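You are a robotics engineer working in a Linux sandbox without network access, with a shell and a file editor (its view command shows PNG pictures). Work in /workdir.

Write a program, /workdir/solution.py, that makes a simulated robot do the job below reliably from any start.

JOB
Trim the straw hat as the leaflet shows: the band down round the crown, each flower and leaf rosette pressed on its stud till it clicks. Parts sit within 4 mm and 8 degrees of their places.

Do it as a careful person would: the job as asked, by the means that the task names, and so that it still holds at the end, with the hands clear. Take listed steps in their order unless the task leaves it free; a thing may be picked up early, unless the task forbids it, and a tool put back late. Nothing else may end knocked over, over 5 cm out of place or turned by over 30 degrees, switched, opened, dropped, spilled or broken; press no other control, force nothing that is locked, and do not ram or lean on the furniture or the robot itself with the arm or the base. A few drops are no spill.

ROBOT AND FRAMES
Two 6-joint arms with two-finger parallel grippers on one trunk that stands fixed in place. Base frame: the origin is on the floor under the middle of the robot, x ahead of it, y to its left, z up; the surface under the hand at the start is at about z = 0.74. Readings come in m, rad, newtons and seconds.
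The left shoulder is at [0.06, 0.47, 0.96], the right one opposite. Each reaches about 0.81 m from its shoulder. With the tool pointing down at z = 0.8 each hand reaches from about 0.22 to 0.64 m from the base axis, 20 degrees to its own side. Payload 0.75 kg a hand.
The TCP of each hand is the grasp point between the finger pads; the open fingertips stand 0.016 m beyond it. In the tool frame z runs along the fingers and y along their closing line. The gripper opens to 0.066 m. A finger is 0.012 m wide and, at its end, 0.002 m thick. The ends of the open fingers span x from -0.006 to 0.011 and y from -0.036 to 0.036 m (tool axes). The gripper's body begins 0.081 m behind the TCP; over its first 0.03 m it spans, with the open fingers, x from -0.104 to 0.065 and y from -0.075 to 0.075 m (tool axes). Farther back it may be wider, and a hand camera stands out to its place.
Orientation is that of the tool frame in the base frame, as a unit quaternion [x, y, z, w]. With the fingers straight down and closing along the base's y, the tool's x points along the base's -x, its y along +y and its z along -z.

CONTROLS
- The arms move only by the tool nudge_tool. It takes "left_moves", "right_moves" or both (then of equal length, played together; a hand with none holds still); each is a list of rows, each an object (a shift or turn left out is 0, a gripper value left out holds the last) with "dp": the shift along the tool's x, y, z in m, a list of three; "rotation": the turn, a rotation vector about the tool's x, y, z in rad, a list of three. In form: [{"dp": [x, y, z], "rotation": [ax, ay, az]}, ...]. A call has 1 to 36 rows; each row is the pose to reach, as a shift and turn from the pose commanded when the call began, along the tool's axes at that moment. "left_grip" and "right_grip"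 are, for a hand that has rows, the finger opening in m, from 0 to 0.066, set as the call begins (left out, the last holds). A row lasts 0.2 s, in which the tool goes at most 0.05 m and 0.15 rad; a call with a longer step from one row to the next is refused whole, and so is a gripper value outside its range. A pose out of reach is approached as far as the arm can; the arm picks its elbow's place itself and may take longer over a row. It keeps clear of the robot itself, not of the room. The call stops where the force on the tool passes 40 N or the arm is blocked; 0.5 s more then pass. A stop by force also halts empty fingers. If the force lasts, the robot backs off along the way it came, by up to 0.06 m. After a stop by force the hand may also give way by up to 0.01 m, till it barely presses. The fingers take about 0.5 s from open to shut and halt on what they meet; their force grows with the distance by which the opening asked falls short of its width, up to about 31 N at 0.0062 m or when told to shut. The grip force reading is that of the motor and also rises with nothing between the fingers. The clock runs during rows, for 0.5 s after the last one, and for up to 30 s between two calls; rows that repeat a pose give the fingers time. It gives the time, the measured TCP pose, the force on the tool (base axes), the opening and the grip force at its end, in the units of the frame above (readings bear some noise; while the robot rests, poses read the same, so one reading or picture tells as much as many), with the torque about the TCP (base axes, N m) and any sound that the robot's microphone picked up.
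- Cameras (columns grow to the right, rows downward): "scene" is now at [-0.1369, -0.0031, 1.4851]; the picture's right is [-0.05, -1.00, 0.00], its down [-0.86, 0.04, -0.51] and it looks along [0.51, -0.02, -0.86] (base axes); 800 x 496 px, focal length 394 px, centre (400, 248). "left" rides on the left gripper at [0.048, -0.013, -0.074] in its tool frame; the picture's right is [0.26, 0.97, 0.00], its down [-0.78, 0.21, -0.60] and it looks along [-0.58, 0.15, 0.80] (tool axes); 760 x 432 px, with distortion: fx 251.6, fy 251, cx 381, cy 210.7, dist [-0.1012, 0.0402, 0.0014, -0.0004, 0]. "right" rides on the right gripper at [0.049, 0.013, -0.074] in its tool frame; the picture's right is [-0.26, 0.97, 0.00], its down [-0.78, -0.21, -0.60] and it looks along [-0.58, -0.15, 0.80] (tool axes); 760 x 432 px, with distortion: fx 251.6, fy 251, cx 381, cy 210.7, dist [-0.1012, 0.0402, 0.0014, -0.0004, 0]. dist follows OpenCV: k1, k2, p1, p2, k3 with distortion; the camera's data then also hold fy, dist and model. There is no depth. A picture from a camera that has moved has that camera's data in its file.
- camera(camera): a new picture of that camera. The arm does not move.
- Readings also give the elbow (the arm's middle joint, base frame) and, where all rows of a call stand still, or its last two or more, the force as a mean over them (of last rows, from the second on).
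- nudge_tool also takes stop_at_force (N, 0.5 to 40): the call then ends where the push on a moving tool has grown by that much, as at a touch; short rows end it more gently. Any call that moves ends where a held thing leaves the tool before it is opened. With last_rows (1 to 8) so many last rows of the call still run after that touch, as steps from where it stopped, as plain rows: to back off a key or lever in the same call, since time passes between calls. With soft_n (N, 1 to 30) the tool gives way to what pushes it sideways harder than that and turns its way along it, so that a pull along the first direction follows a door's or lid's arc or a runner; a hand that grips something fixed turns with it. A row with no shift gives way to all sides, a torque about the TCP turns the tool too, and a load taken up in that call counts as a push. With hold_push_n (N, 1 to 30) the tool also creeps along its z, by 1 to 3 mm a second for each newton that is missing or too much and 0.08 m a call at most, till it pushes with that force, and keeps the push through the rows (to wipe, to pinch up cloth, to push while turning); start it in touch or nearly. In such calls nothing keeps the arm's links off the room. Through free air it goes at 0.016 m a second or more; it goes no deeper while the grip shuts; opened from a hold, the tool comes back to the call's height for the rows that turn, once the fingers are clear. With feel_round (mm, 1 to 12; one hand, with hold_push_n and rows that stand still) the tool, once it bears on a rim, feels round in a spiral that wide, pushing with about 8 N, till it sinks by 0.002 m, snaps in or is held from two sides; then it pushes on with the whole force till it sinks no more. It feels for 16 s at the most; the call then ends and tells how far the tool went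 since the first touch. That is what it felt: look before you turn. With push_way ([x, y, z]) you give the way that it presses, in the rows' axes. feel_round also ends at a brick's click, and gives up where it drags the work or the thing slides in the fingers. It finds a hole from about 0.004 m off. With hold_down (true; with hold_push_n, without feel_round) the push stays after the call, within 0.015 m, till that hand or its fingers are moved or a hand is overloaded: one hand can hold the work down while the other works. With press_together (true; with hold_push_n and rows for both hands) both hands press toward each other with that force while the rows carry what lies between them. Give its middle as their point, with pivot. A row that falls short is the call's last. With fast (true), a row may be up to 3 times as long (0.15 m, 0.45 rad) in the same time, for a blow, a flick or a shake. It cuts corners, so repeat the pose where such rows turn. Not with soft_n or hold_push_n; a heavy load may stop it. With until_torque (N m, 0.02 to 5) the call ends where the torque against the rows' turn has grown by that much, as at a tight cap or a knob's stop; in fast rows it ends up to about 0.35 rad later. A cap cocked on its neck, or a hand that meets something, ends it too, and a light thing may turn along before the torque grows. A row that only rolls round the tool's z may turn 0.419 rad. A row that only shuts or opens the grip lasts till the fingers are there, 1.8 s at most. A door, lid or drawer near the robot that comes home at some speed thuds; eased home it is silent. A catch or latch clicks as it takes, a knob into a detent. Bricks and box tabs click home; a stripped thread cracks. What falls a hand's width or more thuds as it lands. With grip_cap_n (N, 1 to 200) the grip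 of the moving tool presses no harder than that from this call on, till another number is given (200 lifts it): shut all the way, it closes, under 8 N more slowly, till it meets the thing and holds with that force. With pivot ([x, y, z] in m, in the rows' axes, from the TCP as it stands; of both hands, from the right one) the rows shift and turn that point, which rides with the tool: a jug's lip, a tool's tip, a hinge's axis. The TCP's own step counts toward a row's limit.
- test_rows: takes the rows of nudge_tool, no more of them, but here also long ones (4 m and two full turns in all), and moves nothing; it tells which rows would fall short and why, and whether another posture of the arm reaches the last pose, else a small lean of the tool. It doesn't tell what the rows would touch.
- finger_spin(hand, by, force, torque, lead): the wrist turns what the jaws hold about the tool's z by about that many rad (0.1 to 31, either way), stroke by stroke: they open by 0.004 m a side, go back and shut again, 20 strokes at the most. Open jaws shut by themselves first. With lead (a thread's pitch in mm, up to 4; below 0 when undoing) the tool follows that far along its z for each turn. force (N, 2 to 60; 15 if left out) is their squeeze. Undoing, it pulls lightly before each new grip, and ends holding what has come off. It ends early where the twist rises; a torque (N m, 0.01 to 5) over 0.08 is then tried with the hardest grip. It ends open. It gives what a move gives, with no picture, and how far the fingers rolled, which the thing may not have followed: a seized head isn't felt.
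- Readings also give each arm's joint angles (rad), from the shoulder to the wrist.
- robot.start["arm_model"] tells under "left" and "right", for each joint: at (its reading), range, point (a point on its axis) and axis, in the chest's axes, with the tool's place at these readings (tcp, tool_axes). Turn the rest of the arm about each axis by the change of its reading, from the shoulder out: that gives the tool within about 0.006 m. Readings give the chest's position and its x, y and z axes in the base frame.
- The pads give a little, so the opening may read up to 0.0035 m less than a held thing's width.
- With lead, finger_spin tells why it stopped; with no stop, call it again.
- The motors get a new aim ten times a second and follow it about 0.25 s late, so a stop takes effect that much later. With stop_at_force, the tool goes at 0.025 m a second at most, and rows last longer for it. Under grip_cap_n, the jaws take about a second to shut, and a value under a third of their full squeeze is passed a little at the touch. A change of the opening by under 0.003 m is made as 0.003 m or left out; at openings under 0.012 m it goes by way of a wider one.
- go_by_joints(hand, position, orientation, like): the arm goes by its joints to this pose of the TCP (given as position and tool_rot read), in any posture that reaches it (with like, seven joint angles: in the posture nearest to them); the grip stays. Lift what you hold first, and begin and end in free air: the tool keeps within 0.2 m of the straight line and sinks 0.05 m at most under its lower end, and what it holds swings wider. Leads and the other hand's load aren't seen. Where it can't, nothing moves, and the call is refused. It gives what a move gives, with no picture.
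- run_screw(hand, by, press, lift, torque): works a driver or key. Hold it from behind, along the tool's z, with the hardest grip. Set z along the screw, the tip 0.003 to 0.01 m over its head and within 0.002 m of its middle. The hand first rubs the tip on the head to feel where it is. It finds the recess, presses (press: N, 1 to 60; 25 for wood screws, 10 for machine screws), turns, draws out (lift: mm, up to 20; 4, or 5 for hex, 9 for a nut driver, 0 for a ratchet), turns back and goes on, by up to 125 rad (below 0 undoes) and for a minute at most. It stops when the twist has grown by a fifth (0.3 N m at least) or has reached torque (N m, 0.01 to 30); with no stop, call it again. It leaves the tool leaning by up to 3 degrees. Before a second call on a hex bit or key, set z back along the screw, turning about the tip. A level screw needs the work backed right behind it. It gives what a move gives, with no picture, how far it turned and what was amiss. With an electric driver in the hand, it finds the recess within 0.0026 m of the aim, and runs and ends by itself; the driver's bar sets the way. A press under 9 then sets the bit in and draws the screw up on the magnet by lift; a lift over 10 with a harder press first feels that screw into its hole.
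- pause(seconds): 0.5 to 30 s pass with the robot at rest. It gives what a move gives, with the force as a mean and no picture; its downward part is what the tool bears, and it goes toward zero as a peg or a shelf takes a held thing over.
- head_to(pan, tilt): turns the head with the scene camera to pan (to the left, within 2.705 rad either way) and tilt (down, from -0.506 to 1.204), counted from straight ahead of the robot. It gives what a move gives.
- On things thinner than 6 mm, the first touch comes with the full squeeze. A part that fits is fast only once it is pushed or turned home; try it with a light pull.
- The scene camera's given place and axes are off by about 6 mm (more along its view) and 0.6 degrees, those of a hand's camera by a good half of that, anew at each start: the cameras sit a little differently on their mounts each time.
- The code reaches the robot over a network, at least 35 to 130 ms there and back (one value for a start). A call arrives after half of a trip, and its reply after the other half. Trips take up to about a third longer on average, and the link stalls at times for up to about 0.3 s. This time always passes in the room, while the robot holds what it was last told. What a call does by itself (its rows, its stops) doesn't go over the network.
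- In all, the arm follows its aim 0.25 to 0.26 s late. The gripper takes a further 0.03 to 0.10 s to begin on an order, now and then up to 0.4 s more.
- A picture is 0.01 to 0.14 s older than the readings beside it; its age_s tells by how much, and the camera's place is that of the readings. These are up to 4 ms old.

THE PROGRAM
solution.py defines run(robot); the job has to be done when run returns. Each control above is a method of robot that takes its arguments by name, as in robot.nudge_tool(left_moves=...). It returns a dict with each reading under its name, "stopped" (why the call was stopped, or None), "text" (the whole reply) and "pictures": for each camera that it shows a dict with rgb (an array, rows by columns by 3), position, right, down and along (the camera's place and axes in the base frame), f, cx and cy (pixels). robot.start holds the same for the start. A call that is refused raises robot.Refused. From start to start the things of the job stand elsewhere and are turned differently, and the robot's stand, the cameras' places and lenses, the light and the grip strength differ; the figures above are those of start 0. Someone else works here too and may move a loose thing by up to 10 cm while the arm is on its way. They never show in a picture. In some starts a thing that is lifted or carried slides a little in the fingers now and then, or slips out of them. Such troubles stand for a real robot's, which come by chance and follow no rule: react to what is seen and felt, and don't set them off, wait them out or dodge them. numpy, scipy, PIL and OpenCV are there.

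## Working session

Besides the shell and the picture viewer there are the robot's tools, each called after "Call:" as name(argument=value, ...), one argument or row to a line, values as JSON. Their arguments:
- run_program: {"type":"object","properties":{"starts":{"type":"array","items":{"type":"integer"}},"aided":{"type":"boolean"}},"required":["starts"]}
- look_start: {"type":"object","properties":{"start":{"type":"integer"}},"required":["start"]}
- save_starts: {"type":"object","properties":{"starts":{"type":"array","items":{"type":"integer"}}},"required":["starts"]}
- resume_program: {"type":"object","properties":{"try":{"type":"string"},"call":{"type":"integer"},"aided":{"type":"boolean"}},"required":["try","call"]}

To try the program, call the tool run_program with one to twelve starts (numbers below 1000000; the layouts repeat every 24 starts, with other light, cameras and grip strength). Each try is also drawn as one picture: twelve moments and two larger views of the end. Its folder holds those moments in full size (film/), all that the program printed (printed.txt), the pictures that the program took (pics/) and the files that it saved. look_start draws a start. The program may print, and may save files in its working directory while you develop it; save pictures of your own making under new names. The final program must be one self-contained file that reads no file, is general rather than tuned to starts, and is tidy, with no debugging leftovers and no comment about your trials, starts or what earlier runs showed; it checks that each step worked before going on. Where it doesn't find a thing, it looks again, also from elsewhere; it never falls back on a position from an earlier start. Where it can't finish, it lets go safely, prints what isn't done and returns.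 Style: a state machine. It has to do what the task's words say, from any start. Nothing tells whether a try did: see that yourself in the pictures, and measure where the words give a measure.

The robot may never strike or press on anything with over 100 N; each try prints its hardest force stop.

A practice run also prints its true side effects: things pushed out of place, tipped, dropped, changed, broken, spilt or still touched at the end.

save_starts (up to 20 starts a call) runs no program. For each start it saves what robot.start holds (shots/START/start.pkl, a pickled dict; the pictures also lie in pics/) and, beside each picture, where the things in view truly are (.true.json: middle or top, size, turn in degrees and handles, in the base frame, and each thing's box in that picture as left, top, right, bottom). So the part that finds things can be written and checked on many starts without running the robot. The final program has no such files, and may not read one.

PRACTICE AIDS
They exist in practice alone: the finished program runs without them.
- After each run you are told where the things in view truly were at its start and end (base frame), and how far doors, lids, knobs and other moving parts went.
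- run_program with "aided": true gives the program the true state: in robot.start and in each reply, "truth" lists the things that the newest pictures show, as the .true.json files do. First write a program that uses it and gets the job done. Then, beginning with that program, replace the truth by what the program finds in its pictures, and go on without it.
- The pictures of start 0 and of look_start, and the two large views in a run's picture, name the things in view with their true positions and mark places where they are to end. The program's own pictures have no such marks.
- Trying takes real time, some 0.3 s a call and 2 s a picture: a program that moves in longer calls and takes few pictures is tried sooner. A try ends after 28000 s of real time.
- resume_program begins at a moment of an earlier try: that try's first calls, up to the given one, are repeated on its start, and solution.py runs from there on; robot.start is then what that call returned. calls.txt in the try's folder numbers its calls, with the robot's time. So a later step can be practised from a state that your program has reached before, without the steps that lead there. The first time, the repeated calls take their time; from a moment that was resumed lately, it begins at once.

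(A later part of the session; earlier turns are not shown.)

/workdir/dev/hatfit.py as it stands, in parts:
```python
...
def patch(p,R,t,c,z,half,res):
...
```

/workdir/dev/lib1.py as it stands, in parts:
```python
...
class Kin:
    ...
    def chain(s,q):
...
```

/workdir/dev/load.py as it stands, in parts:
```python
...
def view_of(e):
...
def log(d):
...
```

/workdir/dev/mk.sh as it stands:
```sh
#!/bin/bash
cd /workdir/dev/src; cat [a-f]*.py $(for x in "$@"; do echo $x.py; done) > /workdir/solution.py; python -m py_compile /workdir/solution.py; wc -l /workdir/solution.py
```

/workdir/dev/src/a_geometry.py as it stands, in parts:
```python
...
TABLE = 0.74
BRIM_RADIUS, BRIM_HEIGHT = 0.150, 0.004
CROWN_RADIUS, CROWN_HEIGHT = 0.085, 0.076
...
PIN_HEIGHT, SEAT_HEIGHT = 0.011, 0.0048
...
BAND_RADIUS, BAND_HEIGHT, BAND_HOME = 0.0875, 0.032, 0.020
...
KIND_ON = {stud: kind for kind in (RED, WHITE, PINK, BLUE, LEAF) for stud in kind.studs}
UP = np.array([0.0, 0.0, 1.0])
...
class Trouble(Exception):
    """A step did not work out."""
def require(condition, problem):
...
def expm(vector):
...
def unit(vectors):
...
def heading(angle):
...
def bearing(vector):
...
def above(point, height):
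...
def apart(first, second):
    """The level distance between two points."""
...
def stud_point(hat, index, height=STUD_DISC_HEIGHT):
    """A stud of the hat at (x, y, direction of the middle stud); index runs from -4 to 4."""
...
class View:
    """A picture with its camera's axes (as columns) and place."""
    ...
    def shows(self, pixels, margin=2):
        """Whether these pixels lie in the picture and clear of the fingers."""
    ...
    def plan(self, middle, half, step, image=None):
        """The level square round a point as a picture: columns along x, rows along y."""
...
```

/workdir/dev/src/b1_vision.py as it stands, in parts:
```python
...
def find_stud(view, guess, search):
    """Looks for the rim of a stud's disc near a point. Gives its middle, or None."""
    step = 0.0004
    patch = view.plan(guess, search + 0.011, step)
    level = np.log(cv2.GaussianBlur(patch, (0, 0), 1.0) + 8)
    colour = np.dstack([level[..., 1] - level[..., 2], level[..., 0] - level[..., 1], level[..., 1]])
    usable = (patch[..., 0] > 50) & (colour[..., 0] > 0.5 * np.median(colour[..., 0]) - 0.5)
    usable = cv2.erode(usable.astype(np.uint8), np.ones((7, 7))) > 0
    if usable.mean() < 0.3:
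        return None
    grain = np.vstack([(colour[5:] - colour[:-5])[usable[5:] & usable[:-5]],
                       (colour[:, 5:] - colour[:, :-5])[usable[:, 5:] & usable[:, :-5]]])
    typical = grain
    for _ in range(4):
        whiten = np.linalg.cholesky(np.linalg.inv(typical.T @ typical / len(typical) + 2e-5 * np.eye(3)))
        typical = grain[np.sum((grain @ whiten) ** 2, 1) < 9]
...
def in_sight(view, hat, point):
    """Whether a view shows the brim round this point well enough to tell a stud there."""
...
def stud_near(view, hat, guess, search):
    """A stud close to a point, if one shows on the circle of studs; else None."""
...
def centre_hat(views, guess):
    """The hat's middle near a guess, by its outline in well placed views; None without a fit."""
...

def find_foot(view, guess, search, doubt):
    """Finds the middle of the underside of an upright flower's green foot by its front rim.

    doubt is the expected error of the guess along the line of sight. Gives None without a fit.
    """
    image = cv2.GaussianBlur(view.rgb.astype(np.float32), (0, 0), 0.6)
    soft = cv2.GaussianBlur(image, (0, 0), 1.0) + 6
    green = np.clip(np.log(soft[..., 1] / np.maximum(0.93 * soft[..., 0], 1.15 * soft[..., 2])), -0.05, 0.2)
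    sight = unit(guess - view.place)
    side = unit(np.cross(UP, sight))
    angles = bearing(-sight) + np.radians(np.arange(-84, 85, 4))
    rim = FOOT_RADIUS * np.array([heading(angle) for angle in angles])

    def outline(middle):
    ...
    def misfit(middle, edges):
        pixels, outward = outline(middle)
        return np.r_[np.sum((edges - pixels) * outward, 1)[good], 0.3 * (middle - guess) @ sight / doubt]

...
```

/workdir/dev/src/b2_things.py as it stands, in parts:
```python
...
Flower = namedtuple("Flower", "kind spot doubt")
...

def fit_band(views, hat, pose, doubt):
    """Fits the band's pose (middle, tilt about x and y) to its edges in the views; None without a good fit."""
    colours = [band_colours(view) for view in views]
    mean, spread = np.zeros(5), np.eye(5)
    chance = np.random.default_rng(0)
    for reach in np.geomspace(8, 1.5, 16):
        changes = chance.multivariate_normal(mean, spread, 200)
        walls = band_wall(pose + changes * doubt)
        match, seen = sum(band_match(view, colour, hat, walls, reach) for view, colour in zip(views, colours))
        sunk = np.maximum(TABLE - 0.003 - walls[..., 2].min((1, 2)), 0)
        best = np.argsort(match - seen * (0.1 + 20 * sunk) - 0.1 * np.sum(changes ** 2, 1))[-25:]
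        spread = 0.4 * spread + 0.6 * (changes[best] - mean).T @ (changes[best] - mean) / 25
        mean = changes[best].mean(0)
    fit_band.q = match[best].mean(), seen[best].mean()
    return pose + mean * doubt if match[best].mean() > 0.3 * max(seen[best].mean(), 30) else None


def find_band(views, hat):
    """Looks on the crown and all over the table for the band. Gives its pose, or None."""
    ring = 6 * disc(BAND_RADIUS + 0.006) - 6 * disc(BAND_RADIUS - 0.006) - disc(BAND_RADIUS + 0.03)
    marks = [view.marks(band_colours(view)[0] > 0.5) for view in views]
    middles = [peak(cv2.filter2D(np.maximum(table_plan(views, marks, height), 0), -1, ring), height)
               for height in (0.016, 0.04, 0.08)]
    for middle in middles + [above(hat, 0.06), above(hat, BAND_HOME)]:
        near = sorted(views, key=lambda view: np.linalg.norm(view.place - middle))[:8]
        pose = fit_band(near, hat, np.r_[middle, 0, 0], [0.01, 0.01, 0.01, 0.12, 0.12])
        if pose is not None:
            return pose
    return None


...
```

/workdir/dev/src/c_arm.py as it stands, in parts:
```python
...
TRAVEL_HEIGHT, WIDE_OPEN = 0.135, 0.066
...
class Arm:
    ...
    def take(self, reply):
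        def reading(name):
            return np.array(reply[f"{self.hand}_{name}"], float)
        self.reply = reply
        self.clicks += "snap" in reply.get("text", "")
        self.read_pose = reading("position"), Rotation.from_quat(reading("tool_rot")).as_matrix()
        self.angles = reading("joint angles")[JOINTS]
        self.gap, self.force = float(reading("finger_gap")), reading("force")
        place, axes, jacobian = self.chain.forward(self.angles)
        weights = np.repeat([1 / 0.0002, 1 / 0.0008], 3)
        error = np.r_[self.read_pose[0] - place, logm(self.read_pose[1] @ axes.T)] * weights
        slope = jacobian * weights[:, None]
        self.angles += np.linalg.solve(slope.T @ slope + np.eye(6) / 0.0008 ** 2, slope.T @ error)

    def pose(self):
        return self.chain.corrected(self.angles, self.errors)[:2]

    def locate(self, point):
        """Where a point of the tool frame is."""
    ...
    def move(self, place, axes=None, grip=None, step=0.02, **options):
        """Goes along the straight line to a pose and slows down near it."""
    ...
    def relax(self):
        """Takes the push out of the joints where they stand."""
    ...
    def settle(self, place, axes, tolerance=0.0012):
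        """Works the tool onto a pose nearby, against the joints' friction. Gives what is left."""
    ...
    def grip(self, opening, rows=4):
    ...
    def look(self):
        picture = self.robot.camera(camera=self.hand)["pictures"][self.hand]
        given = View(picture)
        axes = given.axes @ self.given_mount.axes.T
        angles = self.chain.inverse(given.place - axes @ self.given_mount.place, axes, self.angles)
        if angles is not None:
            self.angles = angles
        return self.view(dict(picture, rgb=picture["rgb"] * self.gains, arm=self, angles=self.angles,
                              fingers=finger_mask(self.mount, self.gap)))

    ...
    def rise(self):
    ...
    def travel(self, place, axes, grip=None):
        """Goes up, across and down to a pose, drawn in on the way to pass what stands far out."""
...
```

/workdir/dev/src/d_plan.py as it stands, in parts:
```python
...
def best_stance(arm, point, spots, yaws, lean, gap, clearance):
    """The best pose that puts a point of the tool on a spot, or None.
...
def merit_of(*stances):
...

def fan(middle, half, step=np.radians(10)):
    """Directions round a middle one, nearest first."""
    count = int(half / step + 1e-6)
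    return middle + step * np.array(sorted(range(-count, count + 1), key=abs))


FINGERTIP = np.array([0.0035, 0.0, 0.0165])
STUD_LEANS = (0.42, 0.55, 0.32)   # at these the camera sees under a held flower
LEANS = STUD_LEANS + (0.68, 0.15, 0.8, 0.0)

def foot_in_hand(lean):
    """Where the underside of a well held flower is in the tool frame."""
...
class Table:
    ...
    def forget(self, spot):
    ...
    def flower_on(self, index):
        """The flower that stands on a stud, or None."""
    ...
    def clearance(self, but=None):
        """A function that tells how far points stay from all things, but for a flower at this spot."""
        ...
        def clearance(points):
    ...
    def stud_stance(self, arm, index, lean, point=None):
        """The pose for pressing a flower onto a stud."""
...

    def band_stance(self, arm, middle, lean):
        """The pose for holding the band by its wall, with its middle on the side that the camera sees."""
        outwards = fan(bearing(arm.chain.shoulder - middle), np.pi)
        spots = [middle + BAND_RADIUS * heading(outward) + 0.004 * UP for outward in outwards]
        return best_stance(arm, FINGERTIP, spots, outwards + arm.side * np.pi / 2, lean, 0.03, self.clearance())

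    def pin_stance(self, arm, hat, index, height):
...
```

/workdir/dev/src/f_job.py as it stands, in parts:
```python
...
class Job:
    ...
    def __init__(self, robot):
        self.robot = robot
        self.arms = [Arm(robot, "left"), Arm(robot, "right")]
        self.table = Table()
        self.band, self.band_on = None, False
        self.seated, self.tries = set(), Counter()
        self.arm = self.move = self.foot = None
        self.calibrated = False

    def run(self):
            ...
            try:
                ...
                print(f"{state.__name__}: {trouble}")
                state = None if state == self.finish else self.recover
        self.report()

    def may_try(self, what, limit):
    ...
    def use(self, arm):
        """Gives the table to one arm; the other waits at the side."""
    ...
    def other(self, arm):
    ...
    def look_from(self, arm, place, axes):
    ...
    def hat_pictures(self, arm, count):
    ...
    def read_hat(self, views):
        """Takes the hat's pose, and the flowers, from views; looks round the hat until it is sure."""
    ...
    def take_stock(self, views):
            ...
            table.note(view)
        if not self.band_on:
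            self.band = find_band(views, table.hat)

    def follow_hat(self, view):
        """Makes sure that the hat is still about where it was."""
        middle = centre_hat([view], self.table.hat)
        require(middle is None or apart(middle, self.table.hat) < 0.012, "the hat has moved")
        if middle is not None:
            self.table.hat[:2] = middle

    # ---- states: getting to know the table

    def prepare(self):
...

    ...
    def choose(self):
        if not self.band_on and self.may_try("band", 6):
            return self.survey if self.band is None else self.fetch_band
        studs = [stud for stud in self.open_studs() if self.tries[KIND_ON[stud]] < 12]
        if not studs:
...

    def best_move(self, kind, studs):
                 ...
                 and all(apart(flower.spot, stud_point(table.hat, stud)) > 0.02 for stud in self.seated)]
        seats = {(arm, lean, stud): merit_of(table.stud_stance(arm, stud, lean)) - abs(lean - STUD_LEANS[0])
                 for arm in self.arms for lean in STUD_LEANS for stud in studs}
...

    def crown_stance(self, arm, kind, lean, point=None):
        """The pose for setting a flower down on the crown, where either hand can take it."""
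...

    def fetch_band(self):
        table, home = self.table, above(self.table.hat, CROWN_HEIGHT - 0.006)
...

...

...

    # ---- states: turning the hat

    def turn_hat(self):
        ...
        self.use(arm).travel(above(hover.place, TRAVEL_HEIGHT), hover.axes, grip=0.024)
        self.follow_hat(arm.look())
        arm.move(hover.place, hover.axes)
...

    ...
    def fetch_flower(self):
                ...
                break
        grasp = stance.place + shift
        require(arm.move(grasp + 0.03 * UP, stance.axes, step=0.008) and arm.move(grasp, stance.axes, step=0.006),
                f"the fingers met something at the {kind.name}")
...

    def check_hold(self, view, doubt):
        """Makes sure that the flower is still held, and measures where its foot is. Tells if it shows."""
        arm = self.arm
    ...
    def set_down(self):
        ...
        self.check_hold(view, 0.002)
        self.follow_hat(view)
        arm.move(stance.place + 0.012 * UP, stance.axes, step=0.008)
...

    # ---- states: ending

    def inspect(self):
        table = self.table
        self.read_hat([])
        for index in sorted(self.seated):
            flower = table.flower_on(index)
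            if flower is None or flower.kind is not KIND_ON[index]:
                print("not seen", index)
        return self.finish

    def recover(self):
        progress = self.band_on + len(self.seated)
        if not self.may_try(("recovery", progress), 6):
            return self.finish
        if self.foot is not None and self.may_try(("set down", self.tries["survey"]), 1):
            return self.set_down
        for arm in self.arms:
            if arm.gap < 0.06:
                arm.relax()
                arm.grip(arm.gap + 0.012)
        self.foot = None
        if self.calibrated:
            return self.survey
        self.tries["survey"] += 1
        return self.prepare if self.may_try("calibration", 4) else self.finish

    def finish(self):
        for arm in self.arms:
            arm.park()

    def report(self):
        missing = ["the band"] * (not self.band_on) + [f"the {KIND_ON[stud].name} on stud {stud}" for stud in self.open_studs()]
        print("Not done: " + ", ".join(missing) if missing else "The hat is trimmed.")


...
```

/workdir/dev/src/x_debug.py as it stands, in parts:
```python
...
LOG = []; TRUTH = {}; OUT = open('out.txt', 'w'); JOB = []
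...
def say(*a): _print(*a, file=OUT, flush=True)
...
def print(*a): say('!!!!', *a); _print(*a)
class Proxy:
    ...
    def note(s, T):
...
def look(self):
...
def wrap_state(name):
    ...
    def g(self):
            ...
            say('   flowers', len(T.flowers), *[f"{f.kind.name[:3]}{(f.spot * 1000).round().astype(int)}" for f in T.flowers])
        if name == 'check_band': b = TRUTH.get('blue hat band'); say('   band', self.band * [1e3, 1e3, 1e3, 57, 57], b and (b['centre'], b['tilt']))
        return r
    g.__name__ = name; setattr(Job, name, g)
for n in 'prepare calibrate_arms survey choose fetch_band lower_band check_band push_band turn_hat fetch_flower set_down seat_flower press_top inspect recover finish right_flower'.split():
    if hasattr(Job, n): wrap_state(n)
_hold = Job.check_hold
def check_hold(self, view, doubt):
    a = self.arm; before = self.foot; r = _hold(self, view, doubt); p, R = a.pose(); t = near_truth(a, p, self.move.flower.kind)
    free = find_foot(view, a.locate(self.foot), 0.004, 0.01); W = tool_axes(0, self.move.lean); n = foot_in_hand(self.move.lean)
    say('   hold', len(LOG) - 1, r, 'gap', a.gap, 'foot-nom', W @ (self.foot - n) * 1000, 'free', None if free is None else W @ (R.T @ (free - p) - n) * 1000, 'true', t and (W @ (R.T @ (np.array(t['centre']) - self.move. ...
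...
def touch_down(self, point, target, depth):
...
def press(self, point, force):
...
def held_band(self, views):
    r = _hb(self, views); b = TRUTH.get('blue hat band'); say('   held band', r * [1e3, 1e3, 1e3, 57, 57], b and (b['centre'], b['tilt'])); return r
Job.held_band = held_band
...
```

View /tmp/a.png

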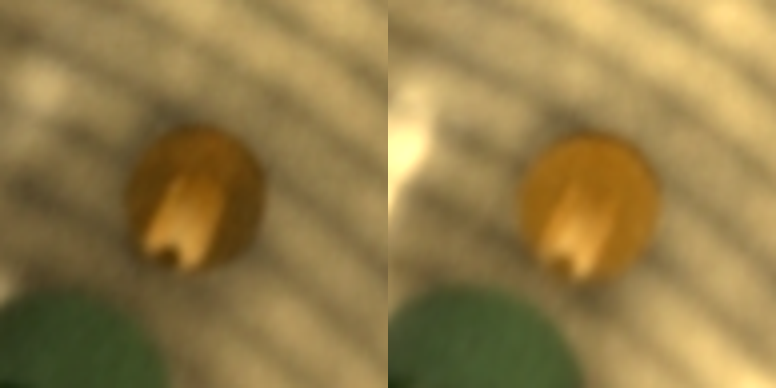

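```bash
cd /workdir/dev; python - <<'E'
s=open('src/b1_vision.py').read()
s=s.replace("""    usable = (patch[..., 0] > 50) & (colour[..., 0] > 0.5 * np.median(colour[..., 0]) - 0.5)
""","""    usable = ((patch[..., 0] > 22) & (colour[..., 0] > -0.15) & (colour[..., 1] > -0.04)
              & (view.plan(guess, search + 0.011, step, view.picture["fingers"]) < 0.5))
""")
s=s.replace('''def find_foot(view, guess, search, doubt):
    """Finds the middle of the underside of an upright flower's green foot by its front rim.

    doubt is the expected error of the guess along the line of sight. Gives None without a fit.
    """
''','''def find_foot(view, guess, search):
    """Finds the middle of the underside of an upright flower's green foot by its front rim, or None."""
''').replace("0.3 * (middle - guess) @ sight / doubt]","30 * (middle - guess) @ sight]")
open('src/b1_vision.py','w').write(s)

s=open('src/b2_things.py').read()
s=s.replace('''def fit_band(views, hat, pose, doubt):
    """Fits the band's pose (middle, tilt about x and y) to its edges in the views; None without a good fit."""
''','''def fit_band(views, hat, pose, doubt):
    """Fits the band's pose (middle, tilt about x and y) to its edges in the views.

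    Gives the share of its outline that was found, and the pose, which is None if that is too little.
    """
''').replace('''    fit_band.q = match[best].mean(), seen[best].mean()
    return pose + mean * doubt if match[best].mean() > 0.3 * max(seen[best].mean(), 30) else None
''','''    share = match[best].mean() / max(seen[best].mean(), 30)
    return share, pose + mean * doubt if share > 0.3 else None
''')
s=s.replace('''    for middle in middles + [above(hat, 0.06), above(hat, BAND_HOME)]:
        near = sorted(views, key=lambda view: np.linalg.norm(view.place - middle))[:8]
        pose = fit_band(near, hat, np.r_[middle, 0, 0], [0.01, 0.01, 0.01, 0.12, 0.12])
        if pose is not None:
            return pose
    return None
''','''    fits = [fit_band(sorted(views, key=lambda view: np.linalg.norm(view.place - middle))[:6], hat,
                     np.r_[middle, 0, 0], [0.01, 0.01, 0.01, 0.12, 0.12])
            for middle in middles + [above(hat, 0.06), above(hat, BAND_HOME)] if middle[1] < 0.5]
    return max(fits, key=lambda fit: fit[0])[1]


def band_point(pose, outward, height):
    """The point of the band's wall that lies this way from its middle and this far above it."""
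    return pose[:3] + expm(np.r_[pose[3:], 0.0]) @ (BAND_RADIUS * heading(outward) + height * UP)
''')
open('src/b2_things.py','w').write(s)

s=open('src/c_arm.py').read()
s=s.replace('''        picture = self.robot.camera(camera=self.hand)["pictures"][self.hand]
        given = View(picture)
''','''        reply = self.robot.camera(camera=self.hand)
        self.listen(reply)
        picture = reply["pictures"][self.hand]
        given = View(picture)
''').replace('''        self.clicks += "snap" in reply.get("text", "")
''','''        self.listen(reply)
''').replace('''    def pose(self):
        return self.chain''','''    def listen(self, reply):
        self.clicks += "snap" in reply.get("text", "")

    def pose(self):
        return self.chain''')
open('src/c_arm.py','w').write(s)

s=open('src/d_plan.py').read()
s=s.replace('''    def band_stance(self, arm, middle, lean):
        """The pose for holding the band by its wall, with its middle on the side that the camera sees."""
        outwards = fan(bearing(arm.chain.shoulder - middle), np.pi)
        spots = [middle + BAND_RADIUS * heading(outward) + 0.004 * UP for outward in outwards]
        return best_stance(arm, FINGERTIP, spots, outwards + arm.side * np.pi / 2, lean, 0.03, self.clearance())
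''','''    def band_stance(self, arm, band, lean):
        """The pose for holding the band by its wall, with its middle on the side that the camera sees."""
        outwards = fan(bearing(arm.chain.shoulder - band[:3]), np.pi)
        spots = [band_point(band, outward, BAND_GRIP) for outward in outwards]
        return best_stance(arm, FINGERTIP, spots, outwards + arm.side * np.pi / 2, lean, 0.03, self.clearance())

    def rim_stance(self, arm, band):
        """The pose for setting the shut fingers on the band's upper rim, near its highest point."""
        outwards = fan(bearing([-band[4], band[3]]), 2.0)
        spots = [band_point(band, outward, BAND_HEIGHT / 2 + 0.003) + 0.003 * heading(outward) for outward in outwards]
        return best_stance(arm, FINGERTIP, spots, outwards + np.pi, 0.5, 0.0, self.clearance())

    def top_stance(self, arm, index, lean):
        """The pose for setting the shut fingers on the flower on a stud."""
        top = stud_point(self.hat, index, SEAT_HEIGHT + KIND_ON[index].height)
        return best_stance(arm, FINGERTIP, top, fan(bearing(top - arm.chain.shoulder), np.pi), lean, 0.0,
                           self.clearance(top))
''').replace('''FINGERTIP = np.array([0.0035, 0.0, 0.0165])
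''','''FINGERTIP = np.array([0.0035, 0.0, 0.0165])
BAND_GRIP = 0.004   # how far above the middle of the band's wall the fingertips hold it
''')
open('src/d_plan.py','w').write(s)

s=open('src/f_job.py').read()
def between(s,a,b,new):
    i=s.index(a); j=s.index(b,i); return s[:i]+new+s[j:]
s=s.replace("""        self.arm = self.move = self.foot = None
""","""        self.arm = self.move = None
        self.origin = None   # the pose in which the held thing was taken up
        self.foot = None     # the underside of the held flower, in the tool frame
""")
s=s.replace("""        if not self.band_on:
            self.band = find_band(views, table.hat)
""","""        if not self.band_on:
            self.note_band(views)

    def note_band(self, views):
        band = self.band = find_band(views, self.table.hat)
        self.band_on = (band is not None and apart(band, self.table.hat) < 0.006
                        and band[2] - TABLE < BAND_HOME + 0.0035 and np.linalg.norm(band[3:]) < 0.06)
""")
s=s.replace("""        if not self.band_on and self.may_try("band", 6):
            return self.survey if self.band is None else self.fetch_band
""","""        if not self.band_on:
            if not self.may_try("band", 14):
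                return self.finish
            if self.band is None:
                return self.survey
            sunk = apart(self.band, self.table.hat) < 0.01 and self.band[2] - TABLE < 0.055
            return self.push_band if sunk else self.fetch_band
""")
s=s.replace("merit_of(table.stud_stance(arm, stud, lean)) - abs(lean - STUD_LEANS[0])","merit_of(table.stud_stance(arm, stud, lean)) - 2 * abs(lean - STUD_LEANS[0])")
s=between(s,"    def fetch_band(self):","    # ---- states: turning the hat",'''    def band_over_crown(self):
        return np.r_[above(self.table.hat, CROWN_HEIGHT - 0.006), 0.0, 0.0]

    def fetch_band(self):
        table = self.table
        merit, number, self.band_lean = max(
            (merit_of(*(table.band_stance(arm, band, lean) for band in (self.band, self.band_over_crown()))) - lean,
             number, lean) for number, arm in enumerate(self.arms) for lean in (0.0, 0.3, 0.5))
        if merit == -np.inf:
            return self.turn_hat
        arm = self.use(self.arms[number])
        for _ in range(3):
            stance = table.band_stance(arm, self.band, self.band_lean)
            require(stance is not None, "there is no room to take the band")
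            view = self.look_from(arm, stance.place + 0.07 * UP, stance.axes)
            table.note(view)
            before = self.band
            self.band = fit_band([view], table.hat, before, [0.012, 0.012, 0.003, 0.03, 0.03])[1]
            require(self.band is not None, "the band is not where it was")
            if apart(before, self.band) < 0.008:
                break
        wall = band_point(self.band, bearing(-arm.side * stance.axes[:, 1]), BAND_GRIP)
        self.take_up(wall - stance.axes @ FINGERTIP, stance.axes, 0.03)
        arm.move(above(self.origin[0], 0.15), stance.axes, step=0.012)
        self.held_band([arm.look()])
        return self.lower_band

    def held_band(self, views):
        """Makes sure that the band is still held, and gives its pose."""
        arm = self.arm
        middle = arm.locate(FINGERTIP + [0.0, arm.side * BAND_RADIUS, 0.0]) - BAND_GRIP * UP
        band = fit_band(views, self.table.hat, np.r_[middle, 0, 0], [0.008, 0.008, 0.006, 0.06, 0.06])[1]
        if band is None:
            self.origin = None
            raise Trouble("the band is not in the fingers")
        return band

    def lower_band(self):
        """Centres the band over the crown, with the other hand looking on, and lets it slide down."""
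        arm, helper, table = self.arm, self.other(self.arm), self.table
        stance = table.band_stance(arm, self.band_over_crown(), self.band_lean)
        require(stance is not None, "the crown is out of reach")
        arm.travel(above(stance.place, 0.15), stance.axes)
        lookout = best_stance(helper, np.zeros(3), above(table.hat + [0.0, helper.side * 0.24, 0.0], 0.15),
                              fan(-helper.side * np.pi / 2, 0.5), 0.5, WIDE_OPEN, table.clearance())
        if lookout is not None:
            helper.travel(lookout.place, lookout.axes)
        for _ in range(7):
            views = [arm.look()] + ([] if lookout is None else [helper.look()])
            band = self.held_band(views)
            self.follow_hat(views)
            off, tilt, goal = apart(band, table.hat), np.linalg.norm(band[3:]), self.band_over_crown()[:3]
            if band[2] < goal[2] + 0.007 and off < 0.004 and tilt < 0.09:
                arm.grip(0.012, 5)
                self.origin = None
                arm.rise()
                return self.check_band
            if off > 0.002 or tilt > 0.035 or band[2] > goal[2] + 0.045:
                goal += 0.035 * UP
            place, axes = arm.pose()
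            level = expm(-np.r_[band[3:], 0.0])
            place, axes = goal + level @ (place - band[:3]), level @ axes
            arm.move(place, axes, step=0.005)
            arm.settle(place, axes)
        raise Trouble("the band does not go over the crown")

    def check_band(self):
        views = [view for arm in (self.other(self.arm), self.arm) for view in self.hat_pictures(arm, 2)]
        self.follow_hat(views)
        self.note_band(views)
        return self.choose

    def push_band(self):
        stance = best_of(self.table.rim_stance(arm, self.band) for arm in self.arms)
        require(stance is not None, "the band's rim is out of reach")
        arm, rim = self.use(stance.arm), stance.place + stance.axes @ FINGERTIP
        arm.travel(stance.place + 0.03 * UP, stance.axes, grip=0.0)
        arm.move(stance.place + 0.01 * UP, stance.axes, step=0.005)
        arm.touch_down(FINGERTIP, rim, rim[2] - TABLE - BRIM_HEIGHT - BAND_HEIGHT)
        arm.press(FINGERTIP, 8)
        arm.relax()
        arm.move(stance.place - 0.03 * stance.axes[:, 2], stance.axes, step=0.01)
        return self.check_band

''')
s=s.replace('''    def follow_hat(self, view):
        """Makes sure that the hat is still about where it was."""
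        middle = centre_hat([view], self.table.hat)
''','''    def follow_hat(self, views):
        """Makes sure that the hat is still about where it was."""
        middle = centre_hat(views, self.table.hat)
''').replace("self.follow_hat(view)","self.follow_hat([view])").replace("self.follow_hat(arm.look())","self.follow_hat([arm.look()])")
s=s.replace('''    # ---- states: getting to know the table
''','''    # ---- taking and letting go

    def take_up(self, place, axes, opening):
        arm = self.arm
        require(arm.move(place + 0.03 * UP, axes, grip=opening, step=0.008) and arm.move(place, axes, step=0.006),
                "the fingers met something on the way down")
        arm.settle(place, axes)
        arm.grip(0.0, 6)
        self.origin = arm.pose()

    def let_go(self):
        arm = self.arm
        arm.relax()
        arm.grip(arm.gap + 0.012, 3)
        self.origin = self.foot = None
        arm.move(arm.pose()[0] + 0.06 * UP, step=0.01)

    def check_hold(self, view):
        """Makes sure that the flower is still held, and measures where its foot is. Tells if that shows."""
        arm = self.arm
        if arm.gap < 0.01:
            self.origin = None
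            raise Trouble(f"the {self.move.flower.kind.name} slipped out")
        known = arm.locate(foot_in_hand(self.move.lean) if self.foot is None else self.foot)
        foot = find_foot(view, known, 0.008)
        if foot is not None:
            sight = unit(known - view.place)
            along = sight * ((foot - known) @ sight)
            if self.foot is not None and np.linalg.norm(foot - known - along) < 0.001:
                foot = foot - along
            place, axes = arm.pose()
            self.foot = axes.T @ (foot - place)
        return foot is not None

    # ---- states: getting to know the table
''')
s=between(s,"        grasp = stance.place + shift\n","    # ---- states: ending",'''        self.take_up(stance.place + shift, stance.axes, opening)
        if arm.gap < 0.7 * kind.width:
            self.let_go()
            raise Trouble(f"the {kind.name} was not well in the fingers")
        table.forget(flower.spot)
        arm.move(self.origin[0] + 0.06 * UP, stance.axes, step=0.012)
        if self.check_hold(arm.look()):
            return self.set_down if self.move.stud is None else self.seat_flower
        self.foot = foot_in_hand(lean)
        return self.set_down

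    def set_down(self):
        """Stands the flower on the crown, from where either hand can take it anew."""
        arm, table, kind = self.arm, self.table, self.move.flower.kind
        stance = self.crown_stance(arm, kind, self.move.lean, self.foot)
        require(stance is not None, "the crown is out of reach")
        arm.travel(stance.place + 0.04 * UP, stance.axes)
        view = arm.look()
        self.check_hold(view)
        self.follow_hat([view])
        arm.move(stance.place + 0.012 * UP, stance.axes, step=0.008)
        arm.touch_down(self.foot, above(arm.locate(self.foot), CROWN_HEIGHT + 0.002), 0.006)
        table.flowers.append(Flower(kind, above(arm.locate(self.foot), CROWN_HEIGHT), 1.0))
        self.let_go()
        return self.choose

    def seat_flower(self):
        arm, table, index = self.arm, self.table, self.move.stud
        stance = table.stud_stance(arm, index, self.move.lean, self.foot)
        if stance is None:
            return self.set_down
        axes = stance.axes
        arm.travel(above(stance.place, TRAVEL_HEIGHT), axes)
        view = arm.look()
        self.check_hold(view)
        self.follow_hat([view])
        clicks = arm.clicks
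        for aside in ((0, 0), (0, 0), (0.0015, 0), (-0.0015, 0), (0, 0.0015), (0, -0.0015)):
            stud = stud_point(table.hat, index)
            if arm.adrift:
                arm.travel(above(stud, 0.04) - axes @ self.foot, axes)
            for height in (0.026, 0.036):
                arm.move(above(stud, height + 0.005) - axes @ self.foot, axes, step=0.015)
                arm.move(above(stud, height) - axes @ self.foot, axes, step=0.002)
                view = arm.look()
                held, seen = self.check_hold(view), find_stud(view, stud, 0.008)
                if held and seen is not None:
                    break
            if not held:
                break
            require(seen is not None, "the stud is not where it was")
            table.hat[:2] += (seen - stud)[:2]
            arm.touch_down(self.foot, above(seen + axes @ np.r_[aside, 0.0], PIN_HEIGHT), 0.009)
            if arm.clicks > clicks or arm.locate(self.foot)[2] - TABLE < PIN_HEIGHT - 0.0025:
                if arm.clicks == clicks:
                    arm.press(self.foot, 30)
                self.let_go()
                table.flowers.append(Flower(self.move.flower.kind, stud_point(table.hat, index, BRIM_HEIGHT), 1.0))
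                if arm.clicks == clicks:
                    return self.press_top
                self.seated.add(index)
                return self.choose
        return self.set_down

    def press_top(self):
        """Presses a flower that stands on its stud home from above, with the fingers shut."""
        table, index = self.table, self.move.stud
        stance = best_of(table.top_stance(arm, index, lean) for arm in (self.arm, self.other(self.arm))
                         for lean in (0.0, 0.3))
        require(stance is not None, "the flower on the stud is out of reach")
        arm = self.use(stance.arm)
        arm.travel(stance.place + 0.05 * UP, stance.axes, grip=WIDE_OPEN)
        table.forget(stud_point(table.hat, index))
        table.note(arm.look())
        flower = table.flower_on(index)
        require(flower is not None and apart(flower.spot, stud_point(table.hat, index)) < 0.005,
                "the flower does not stand on its stud")
        clicks = arm.clicks
        arm.grip(0.0)
        arm.move(stance.place + 0.012 * UP, stance.axes, step=0.008)
        arm.touch_down(FINGERTIP, stance.place + stance.axes @ FINGERTIP, 0.016)
        if arm.clicks == clicks:
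            arm.press(FINGERTIP, 40)
        arm.relax()
        arm.move(stance.place + 0.04 * UP, stance.axes, step=0.01)
        require(arm.clicks > clicks, f"the {flower.kind.name} did not click")
        self.seated.add(index)
        return self.choose

''')
s=between(s,"    def inspect(self):","        if self.calibrated:",'''    def inspect(self):
        """Looks the hat over; a stud that shows bare is taken up again."""
        views = self.read_hat([])
        bare = {index for index in self.seated if self.table.flower_on(index) is None
                and any(stud_near(view, self.table.hat, stud_point(self.table.hat, index), 0.005) is not None
                        for view in views)}
        self.seated -= bare
        return self.survey if bare and self.may_try("inspection", 3) else self.finish

    def put_back(self):
        """Sets what is held down where it was taken from."""
        arm, (place, axes) = self.arm, self.origin
        if self.band_on:
            self.check_hold(arm.look())
        else:
            self.held_band([arm.look()])
        self.origin = None
        arm.travel(place + 0.03 * UP, axes)
        arm.move(place + 0.001 * UP, axes, step=0.004)
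        self.let_go()
        return self.recover

    def recover(self):
        if self.origin is not None and self.may_try(("put back", self.tries["survey"]), 1):
            return self.put_back
        for arm in self.arms:
            if arm.gap < 0.06:
                arm.relax()
                arm.grip(arm.gap + 0.012)
        self.origin = self.foot = None
        if not self.may_try(("recovery", self.band_on + len(self.seated)), 8):
            return self.finish
''')
s=s.replace("state = None if state == self.finish else self.recover","state = self.recover if state != self.finish and self.may_try(\"trouble\", 60) else None")
open('src/f_job.py','w').write(s)

s=open('src/d_plan.py').read()
s=s.replace('''def fan(middle''','''def best_of(stances):
    return max(stances, key=merit_of)


def fan(middle''')
open('src/d_plan.py','w').write(s)

s=open('src/x_debug.py').read()
s=s.replace("def check_hold(self, view, doubt):\n    a = self.arm; before = self.foot; r = _hold(self, view, doubt);","def check_hold(self, view):\n    a = self.arm; r = _hold(self, view)\n    if self.foot is None: say('   hold none', len(LOG) - 1, a.gap); return r\n   ")
s=s.replace("find_foot(view, a.locate(self.foot), 0.004, 0.01)","find_foot(view, a.locate(self.foot), 0.004)")
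s=s.replace("inspect recover finish","inspect put_back recover finish")
s=s.replace("say('   band', self.band * [1e3, 1e3, 1e3, 57, 57],","say('   band', self.band_on, None if self.band is None else self.band * [1e3, 1e3, 1e3, 57, 57],")
s=s.replace("say('   held band', r * [1e3, 1e3, 1e3, 57, 57],","say('   held band', len(LOG) - 1, r * [1e3, 1e3, 1e3, 57, 57], 'hat', self.table.hat[:2] * 1000,")
open('src/x_debug.py','w').write(s)
E
./mk.sh x_debug; grep -n -A4 "^def check_hold" src/x_debug.py | cut -c1-200
cat > m.py <<'E'
from load import *
L=log('020*')
for i,s in ((123,0),(127,-1),(131,1),(135,-2),(139,2),(143,-3),(147,3),(151,4),(156,-4),(160,4)):
    v=view_of(L[i]); g=stud_point(L[i]['hat'],s); r=find_stud(v,g,0.008); print(i,r is not None and (r-g)*1000)
for rg in (range(35,43),range(51,59),range(161,169)):
    hit=np.zeros((12,2),int)
    for i in rg:
        v=view_of(L[i]); h=L[rg[-1]]['hat']
        for k in range(12):
            p=stud_point(h,k-5)
            if in_sight(v,h,p): hit[k,0]+=1; hit[k,1]+=stud_near(v,h,p,0.007) is not None
    print(hit.T)
E
python m.py
```

```text
1874 /workdir/solution.py
53:def check_hold(self, view):
54-    a = self.arm; r = _hold(self, view)
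55-    if self.foot is None: say('   hold none', len(LOG) - 1, a.gap); return r
56-    p, R = a.pose(); t = near_truth(a, p, self.move.flower.kind)
57-    free = find_foot(view, a.locate(self.foot), 0.004); W = tool_axes(0, self.move.lean); n = foot_in_hand(self.move.lean)
123 [-0.21  0.27  0.  ]
127 [-0.34 -1.12  0.  ]
131 [ 0.66 -0.13  0.  ]
135 [-0.75 -0.29  0.  ]
139 [-0.16 -0.25  0.  ]
143 [-0.6  -0.12  0.  ]
147 [0.76 0.41 0.  ]
151 [0.21 0.41 0.  ]
156 [-0.64  0.61  0.  ]
160 [0.84 1.13 0.  ]
[[0 1 1 2 3 4 3 3 1 1 1 0]
 [0 1 1 2 3 4 3 3 1 1 0 0]]
[[0 1 1 3 3 4 3 3 1 1 1 0]
 [0 1 1 3 3 4 3 3 1 1 0 0]]
[[1 1 1 3 4 4 3 2 1 1 1 0]
 [0 0 0 0 0 0 0 0 0 0 0 0]]
```

Call:
run_program(
  starts=[9,21,2,12,0,20],
  aided=true,
)

```text
start 9: the program ran to its end; ended at 2195 s after 1295 calls; force stops 4, the hardest at 45 N; side effects: none; picture: runs/021_start9/film.png
truly, at the start (base frame, m): straw hat middle [0.397, -0.051, 0.778], turned -177.0 degrees; blue hat band middle [0.318, 0.264, 0.756], turned -101.0 degrees; leaf rosette middle [0.46, -0.288, 0.752], turned 144.0 degrees; blue anemone middle [0.423, -0.525, 0.751], turned -147.0 degrees; pink hat rose middle [0.516, 0.173, 0.756], turned 69.0 degrees; white blossom middle [0.225, -0.459, 0.751], turned 78.0 degrees; red hat rose middle [0.292, -0.37, 0.758], turned 82.0 degrees; white blossom middle [0.317, -0.276, 0.751], turned -66.0 degrees; pink hat rose middle [0.394, -0.383, 0.756], turned -26.0 degrees; blue anemone middle [0.512, 0.294, 0.751], turned 145.0 degrees; leaf rosette middle [0.343, -0.528, 0.752], turned 12.0 degrees; leaflet middle [0.694, -0.127, 0.873], turned -91.0 degrees
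truly, at the end (base frame, m): straw hat middle [0.428, -0.077, 0.778], turned -176.0 degrees; blue hat band middle [0.286, 0.251, 0.756], turned -95.0 degrees; leaf rosette middle [0.46, -0.288, 0.752], turned 144.0 degrees; blue anemone middle [0.423, -0.525, 0.751], turned -147.0 degrees; pink hat rose middle [0.516, 0.173, 0.756], turned 69.0 degrees; white blossom middle [0.225, -0.459, 0.751], turned 78.0 degrees; red hat rose middle [0.292, -0.37, 0.758], turned 82.0 degrees; white blossom middle [0.317, -0.276, 0.751], turned -66.0 degrees; pink hat rose middle [0.394, -0.383, 0.756], turned -26.0 degrees; blue anemone middle [0.512, 0.294, 0.751], turned 145.0 degrees; leaf rosette middle [0.343, -0.528, 0.752], turned 12.0 degrees; drilled block middle [0.458, 0.805, 0.761], turned -90.0 degrees; large orange ribbon reel middle [0.728, -0.508, 0.753], turned -70.0 degrees
fetch_band: the band is not in the fingers
lower_band: the band does not go over the crown
lower_band: the band does not go over the crown
lower_band: the band does not go over the crown
lower_band: the band does not go over the crown
lower_band: the band does not go over the crown
lower_band: the band does not go over the crown
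lower_band: the band does not go over the crown
lower_band: the band does not go over the crown
Not done: the band, the red rose on stud 0, the white blossom on stud -1, the white blossom on stud 1, the pink rose on stud -2, the pink rose on stud 2, the blue anemone on stud -3, the blue anemone on stud 3, the leaf rosette on stud -4, the leaf rosette on stud 4

start 21: the program ran to its end; ended at 2181 s after 1286 calls; force stops 6, the hardest at 44 N; side effects: none; picture: runs/021_start21/film.png
truly, at the start (base frame, m): straw hat middle [0.452, -0.024, 0.778], turned 104.0 degrees; blue hat band middle [0.395, 0.27, 0.756], turned -92.0 degrees; leaf rosette middle [0.325, -0.339, 0.752], turned -21.0 degrees; blue anemone middle [0.454, -0.511, 0.751], turned 154.0 degrees; pink hat rose middle [0.569, 0.216, 0.756], turned -79.0 degrees; white blossom middle [0.612, -0.38, 0.751], turned 60.0 degrees; red hat rose middle [0.462, -0.333, 0.758], turned -83.0 degrees; white blossom middle [0.328, -0.255, 0.751], turned 106.0 degrees; pink hat rose middle [0.486, -0.427, 0.756], turned 54.0 degrees; blue anemone middle [0.695, 0.204, 0.751], turned 153.0 degrees; leaf rosette middle [0.623, -0.277, 0.752], turned 169.0 degrees
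truly, at the end (base frame, m): straw hat middle [0.459, -0.024, 0.778], turned 103.0 degrees; blue hat band middle [0.391, 0.263, 0.756], turned -59.0 degrees; leaf rosette middle [0.325, -0.339, 0.752], turned -21.0 degrees; blue anemone middle [0.454, -0.511, 0.751], turned 154.0 degrees; pink hat rose middle [0.569, 0.216, 0.756], turned -79.0 degrees; white blossom middle [0.612, -0.38, 0.751], turned 60.0 degrees; red hat rose middle [0.462, -0.333, 0.758], turned -83.0 degrees; white blossom middle [0.328, -0.255, 0.751], turned 106.0 degrees; pink hat rose middle [0.486, -0.427, 0.756], turned 54.0 degrees; blue anemone middle [0.695, 0.204, 0.751], turned 153.0 degrees; leaf rosette middle [0.623, -0.277, 0.752], turned 169.0 degrees
lower_band: the band does not go over the crown
lower_band: the band does not go over the crown
lower_band: the band does not go over the crown
lower_band: the band does not go over the crown
lower_band: the band does not go over the crown
lower_band: the band does not go over the crown
lower_band: the band does not go over the crown
lower_band: the band does not go over the crown
lower_band: the band does not go over the crown
Not done: the band, the red rose on stud 0, the white blossom on stud -1, the white blossom on stud 1, the pink rose on stud -2, the pink rose on stud 2, the blue anemone on stud -3, the blue anemone on stud 3, the leaf rosette on stud -4, the leaf rosette on stud 4

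start 2: the program ran to its end; ended at 2034 s after 1362 calls; force stops 0; side effects: none; picture: runs/021_start2/film.png
truly, at the start (base frame, m): straw hat middle [0.335, -0.044, 0.778], turned 178.0 degrees; blue hat band middle [0.363, 0.367, 0.756], turned 22.0 degrees; leaf rosette middle [0.332, -0.243, 0.752], turned -75.0 degrees; blue anemone middle [0.41, -0.239, 0.751], turned 3.0 degrees; pink hat rose middle [0.358, 0.175, 0.756], turned -115.0 degrees; white blossom middle [0.543, -0.409, 0.751], turned 159.0 degrees; red hat rose middle [0.257, -0.266, 0.758], turned 68.0 degrees; white blossom middle [0.46, -0.308, 0.751], turned 137.0 degrees; pink hat rose middle [0.386, -0.417, 0.756], turned 93.0 degrees; blue anemone middle [0.534, 0.238, 0.751], turned 135.0 degrees; leaf rosette middle [0.317, -0.406, 0.752], turned -108.0 degrees; leaflet middle [0.689, -0.057, 0.873], turned -86.0 degrees
truly, at the end (base frame, m): straw hat middle [0.333, -0.031, 0.778], turned 177.0 degrees; blue hat band middle [0.363, 0.371, 0.756], turned 29.0 degrees; leaf rosette middle [0.332, -0.243, 0.752], turned -75.0 degrees; blue anemone middle [0.41, -0.239, 0.751], turned 3.0 degrees; pink hat rose middle [0.358, 0.175, 0.756], turned -115.0 degrees; white blossom middle [0.543, -0.409, 0.751], turned 159.0 degrees; red hat rose middle [0.257, -0.266, 0.758], turned 68.0 degrees; white blossom middle [0.46, -0.308, 0.751], turned 137.0 degrees; pink hat rose middle [0.386, -0.417, 0.756], turned 93.0 degrees; blue anemone middle [0.534, 0.238, 0.751], turned 135.0 degrees; leaf rosette middle [0.317, -0.406, 0.752], turned -108.0 degrees; drilled block middle [0.458, 0.855, 0.761], turned -90.0 degrees; large orange ribbon reel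 middle [0.728, -0.458, 0.753], turned -70.0 degrees; black stock box middle [0.728, 0.402, 0.769], turned -93.0 degrees
lower_band: the band does not go over the crown
lower_band: the band does not go over the crown
lower_band: the band does not go over the crown
lower_band: the band does not go over the crown
lower_band: the band does not go over the crown
lower_band: the band does not go over the crown
lower_band: the band does not go over the crown
lower_band: the band does not go over the crown
lower_band: the band does not go over the crown
Not done: the band, the red rose on stud 0, the white blossom on stud -1, the white blossom on stud 1, the pink rose on stud -2, the pink rose on stud 2, the blue anemone on stud -3, the blue anemone on stud 3, the leaf rosette on stud -4, the leaf rosette on stud 4

start 12: the program ran to its end; ended at 1380 s after 893 calls; force stops 0; side effects: none; picture: runs/021_start12/film.png
truly, at the start (base frame, m): straw hat middle [0.425, -0.105, 0.778], turned -91.0 degrees; blue hat band middle [0.401, 0.217, 0.756], turned 63.0 degrees; leaf rosette middle [0.556, -0.324, 0.752], turned -176.0 degrees; blue anemone middle [0.588, -0.415, 0.751], turned 8.0 degrees; pink hat rose middle [0.562, 0.172, 0.756], turned 103.0 degrees; white blossom middle [0.384, -0.399, 0.751], turned -123.0 degrees; red hat rose middle [0.361, -0.306, 0.758], turned 49.0 degrees; white blossom middle [0.512, -0.405, 0.751], turned -14.0 degrees; pink hat rose middle [0.623, -0.328, 0.756], turned 137.0 degrees; blue anemone middle [0.629, 0.073, 0.751], turned 20.0 degrees; leaf rosette middle [0.659, -0.434, 0.752], turned -140.0 degrees
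truly, at the end (base frame, m): straw hat middle [0.425, -0.107, 0.778], turned -91.0 degrees; blue hat band middle [0.393, 0.213, 0.756], turned 60.0 degrees; leaf rosette middle [0.556, -0.324, 0.752], turned -176.0 degrees; blue anemone middle [0.588, -0.415, 0.751], turned 8.0 degrees; pink hat rose middle [0.562, 0.172, 0.756], turned 103.0 degrees; white blossom middle [0.384, -0.399, 0.751], turned -123.0 degrees; red hat rose middle [0.361, -0.306, 0.758], turned 49.0 degrees; white blossom middle [0.512, -0.405, 0.751], turned -14.0 degrees; pink hat rose middle [0.623, -0.328, 0.756], turned 137.0 degrees; blue anemone middle [0.629, 0.073, 0.751], turned 20.0 degrees; leaf rosette middle [0.659, -0.434, 0.752], turned -140.0 degrees; drilled block middle [0.558, 0.805, 0.761], turned -90.0 degrees
lower_band: the band does not go over the crown
lower_band: a pose is out of reach
lower_band: a pose is out of reach
lower_band: a pose is out of reach
lower_band: a pose is out of reach
lower_band: a pose is out of reach
lower_band: a pose is out of reach
lower_band: a pose is out of reach
lower_band: a pose is out of reach
Not done: the band, the red rose on stud 0, the white blossom on stud -1, the white blossom on stud 1, the pink rose on stud -2, the pink rose on stud 2, the blue anemone on stud -3, the blue anemone on stud 3, the leaf rosette on stud -4, the leaf rosette on stud 4

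start 0: the program ran to its end; ended at 2108 s after 1270 calls; force stops 4, the hardest at 59 N; side effects: none; picture: runs/021_start0/film.png
truly, at the start (base frame, m): straw hat middle [0.491, 0.004, 0.778], turned -92.0 degrees; blue hat band middle [0.394, 0.277, 0.756], turned -86.0 degrees; leaf rosette middle [0.39, -0.197, 0.752], turned 66.0 degrees; blue anemone middle [0.277, -0.413, 0.751], turned -39.0 degrees; pink hat rose middle [0.646, 0.352, 0.756], turned 0.0 degrees; white blossom middle [0.522, -0.412, 0.751], turned 106.0 degrees; red hat rose middle [0.488, -0.313, 0.758], turned -61.0 degrees; white blossom middle [0.295, -0.125, 0.751], turned 92.0 degrees; pink hat rose middle [0.443, -0.417, 0.756], turned 85.0 degrees; blue anemone middle [0.553, 0.244, 0.751], turned -76.0 degrees; leaf rosette middle [0.489, -0.231, 0.752], turned -108.0 degrees; large orange ribbon reel middle [0.778, -0.458, 0.753], turned -70.0 degrees; leaflet middle [0.782, -0.06, 0.873], turned -89.0 degrees
truly, at the end (base frame, m): straw hat middle [0.497, -0.022, 0.778], turned -92.0 degrees; blue hat band middle [0.444, 0.289, 0.756], turned -105.0 degrees; leaf rosette middle [0.39, -0.197, 0.752], turned 66.0 degrees; blue anemone middle [0.277, -0.413, 0.751], turned -39.0 degrees; pink hat rose middle [0.646, 0.352, 0.756], turned 0.0 degrees; white blossom middle [0.522, -0.412, 0.751], turned 106.0 degrees; red hat rose middle [0.488, -0.313, 0.758], turned -61.0 degrees; white blossom middle [0.295, -0.125, 0.751], turned 92.0 degrees; pink hat rose middle [0.443, -0.417, 0.756], turned 85.0 degrees; blue anemone middle [0.553, 0.244, 0.751], turned -76.0 degrees; leaf rosette middle [0.489, -0.231, 0.752], turned -108.0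 degrees; drilled block middle [0.508, 0.855, 0.761], turned -90.0 degrees
lower_band: the band does not go over the crown
lower_band: the band does not go over the crown
lower_band: the band does not go over the crown
lower_band: the band does not go over the crown
lower_band: the band does not go over the crown
fetch_band: the band is not in the fingers
lower_band: the band does not go over the crown
lower_band: the band does not go over the crown
lower_band: the band does not go over the crown
Not done: the band, the red rose on stud 0, the white blossom on stud -1, the white blossom on stud 1, the pink rose on stud -2, the pink rose on stud 2, the blue anemone on stud -3, the blue anemone on stud 3, the leaf rosette on stud -4, the leaf rosette on stud 4

start 20: the program ran to its end; ended at 1385 s after 793 calls; force stops 0; side effects: none; picture: runs/021_start20/film.png
truly, at the start (base frame, m): straw hat middle [0.353, 0.009, 0.778], turned -91.0 degrees; blue hat band middle [0.29, 0.297, 0.756], turned 82.0 degrees; leaf rosette middle [0.283, -0.331, 0.752], turned -63.0 degrees; blue anemone middle [0.309, -0.468, 0.751], turned -26.0 degrees; pink hat rose middle [0.475, 0.389, 0.756], turned 14.0 degrees; white blossom middle [0.46, -0.398, 0.751], turned 121.0 degrees; red hat rose middle [0.374, -0.359, 0.758], turned -20.0 degrees; white blossom middle [0.293, -0.216, 0.751], turned 99.0 degrees; pink hat rose middle [0.577, -0.271, 0.756], turned -178.0 degrees; blue anemone middle [0.57, 0.317, 0.751], turned 164.0 degrees; leaf rosette middle [0.369, -0.186, 0.752], turned 166.0 degrees; leaflet middle [0.668, 0.032, 0.873], turned -84.0 degrees; large orange ribbon reel middle [0.728, -0.458, 0.753], turned -70.0 degrees
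truly, at the end (base frame, m): straw hat middle [0.407, 0.015, 0.778], turned -84.0 degrees; blue hat band middle [0.407, 0.014, 0.76], turned -24.0 degrees; leaf rosette middle [0.454, 0.124, 0.757], turned 175.0 degrees; blue anemone middle [0.419, -0.105, 0.756], turned -11.0 degrees; pink hat rose middle [0.336, 0.112, 0.761], turned -8.0 degrees; white blossom middle [0.31, -0.056, 0.756], turned -124.0 degrees; red hat rose middle [0.287, 0.002, 0.763], turned 38.0 degrees; white blossom middle [0.297, 0.064, 0.756], turned -42.0 degrees; pink hat rose middle [0.358, -0.095, 0.761], turned -66.0 degrees; blue anemone middle [0.394, 0.134, 0.756], turned 128.0 degrees; leaf rosette middle [0.478, -0.084, 0.757], turned -50.0 degrees; drilled block middle [0.458, 0.855, 0.761], turned -90.0 degrees; large orange ribbon reel middle [0.728, -0.458, 0.753], turned -70.0 degrees; black stock box middle [0.728, 0.402, 0.769], turned -93.0 degrees
lower_band: the band does not go over the crown
lower_band: the band does not go over the crown
put_back: the band is not in the fingers
The hat is trimmed.
```

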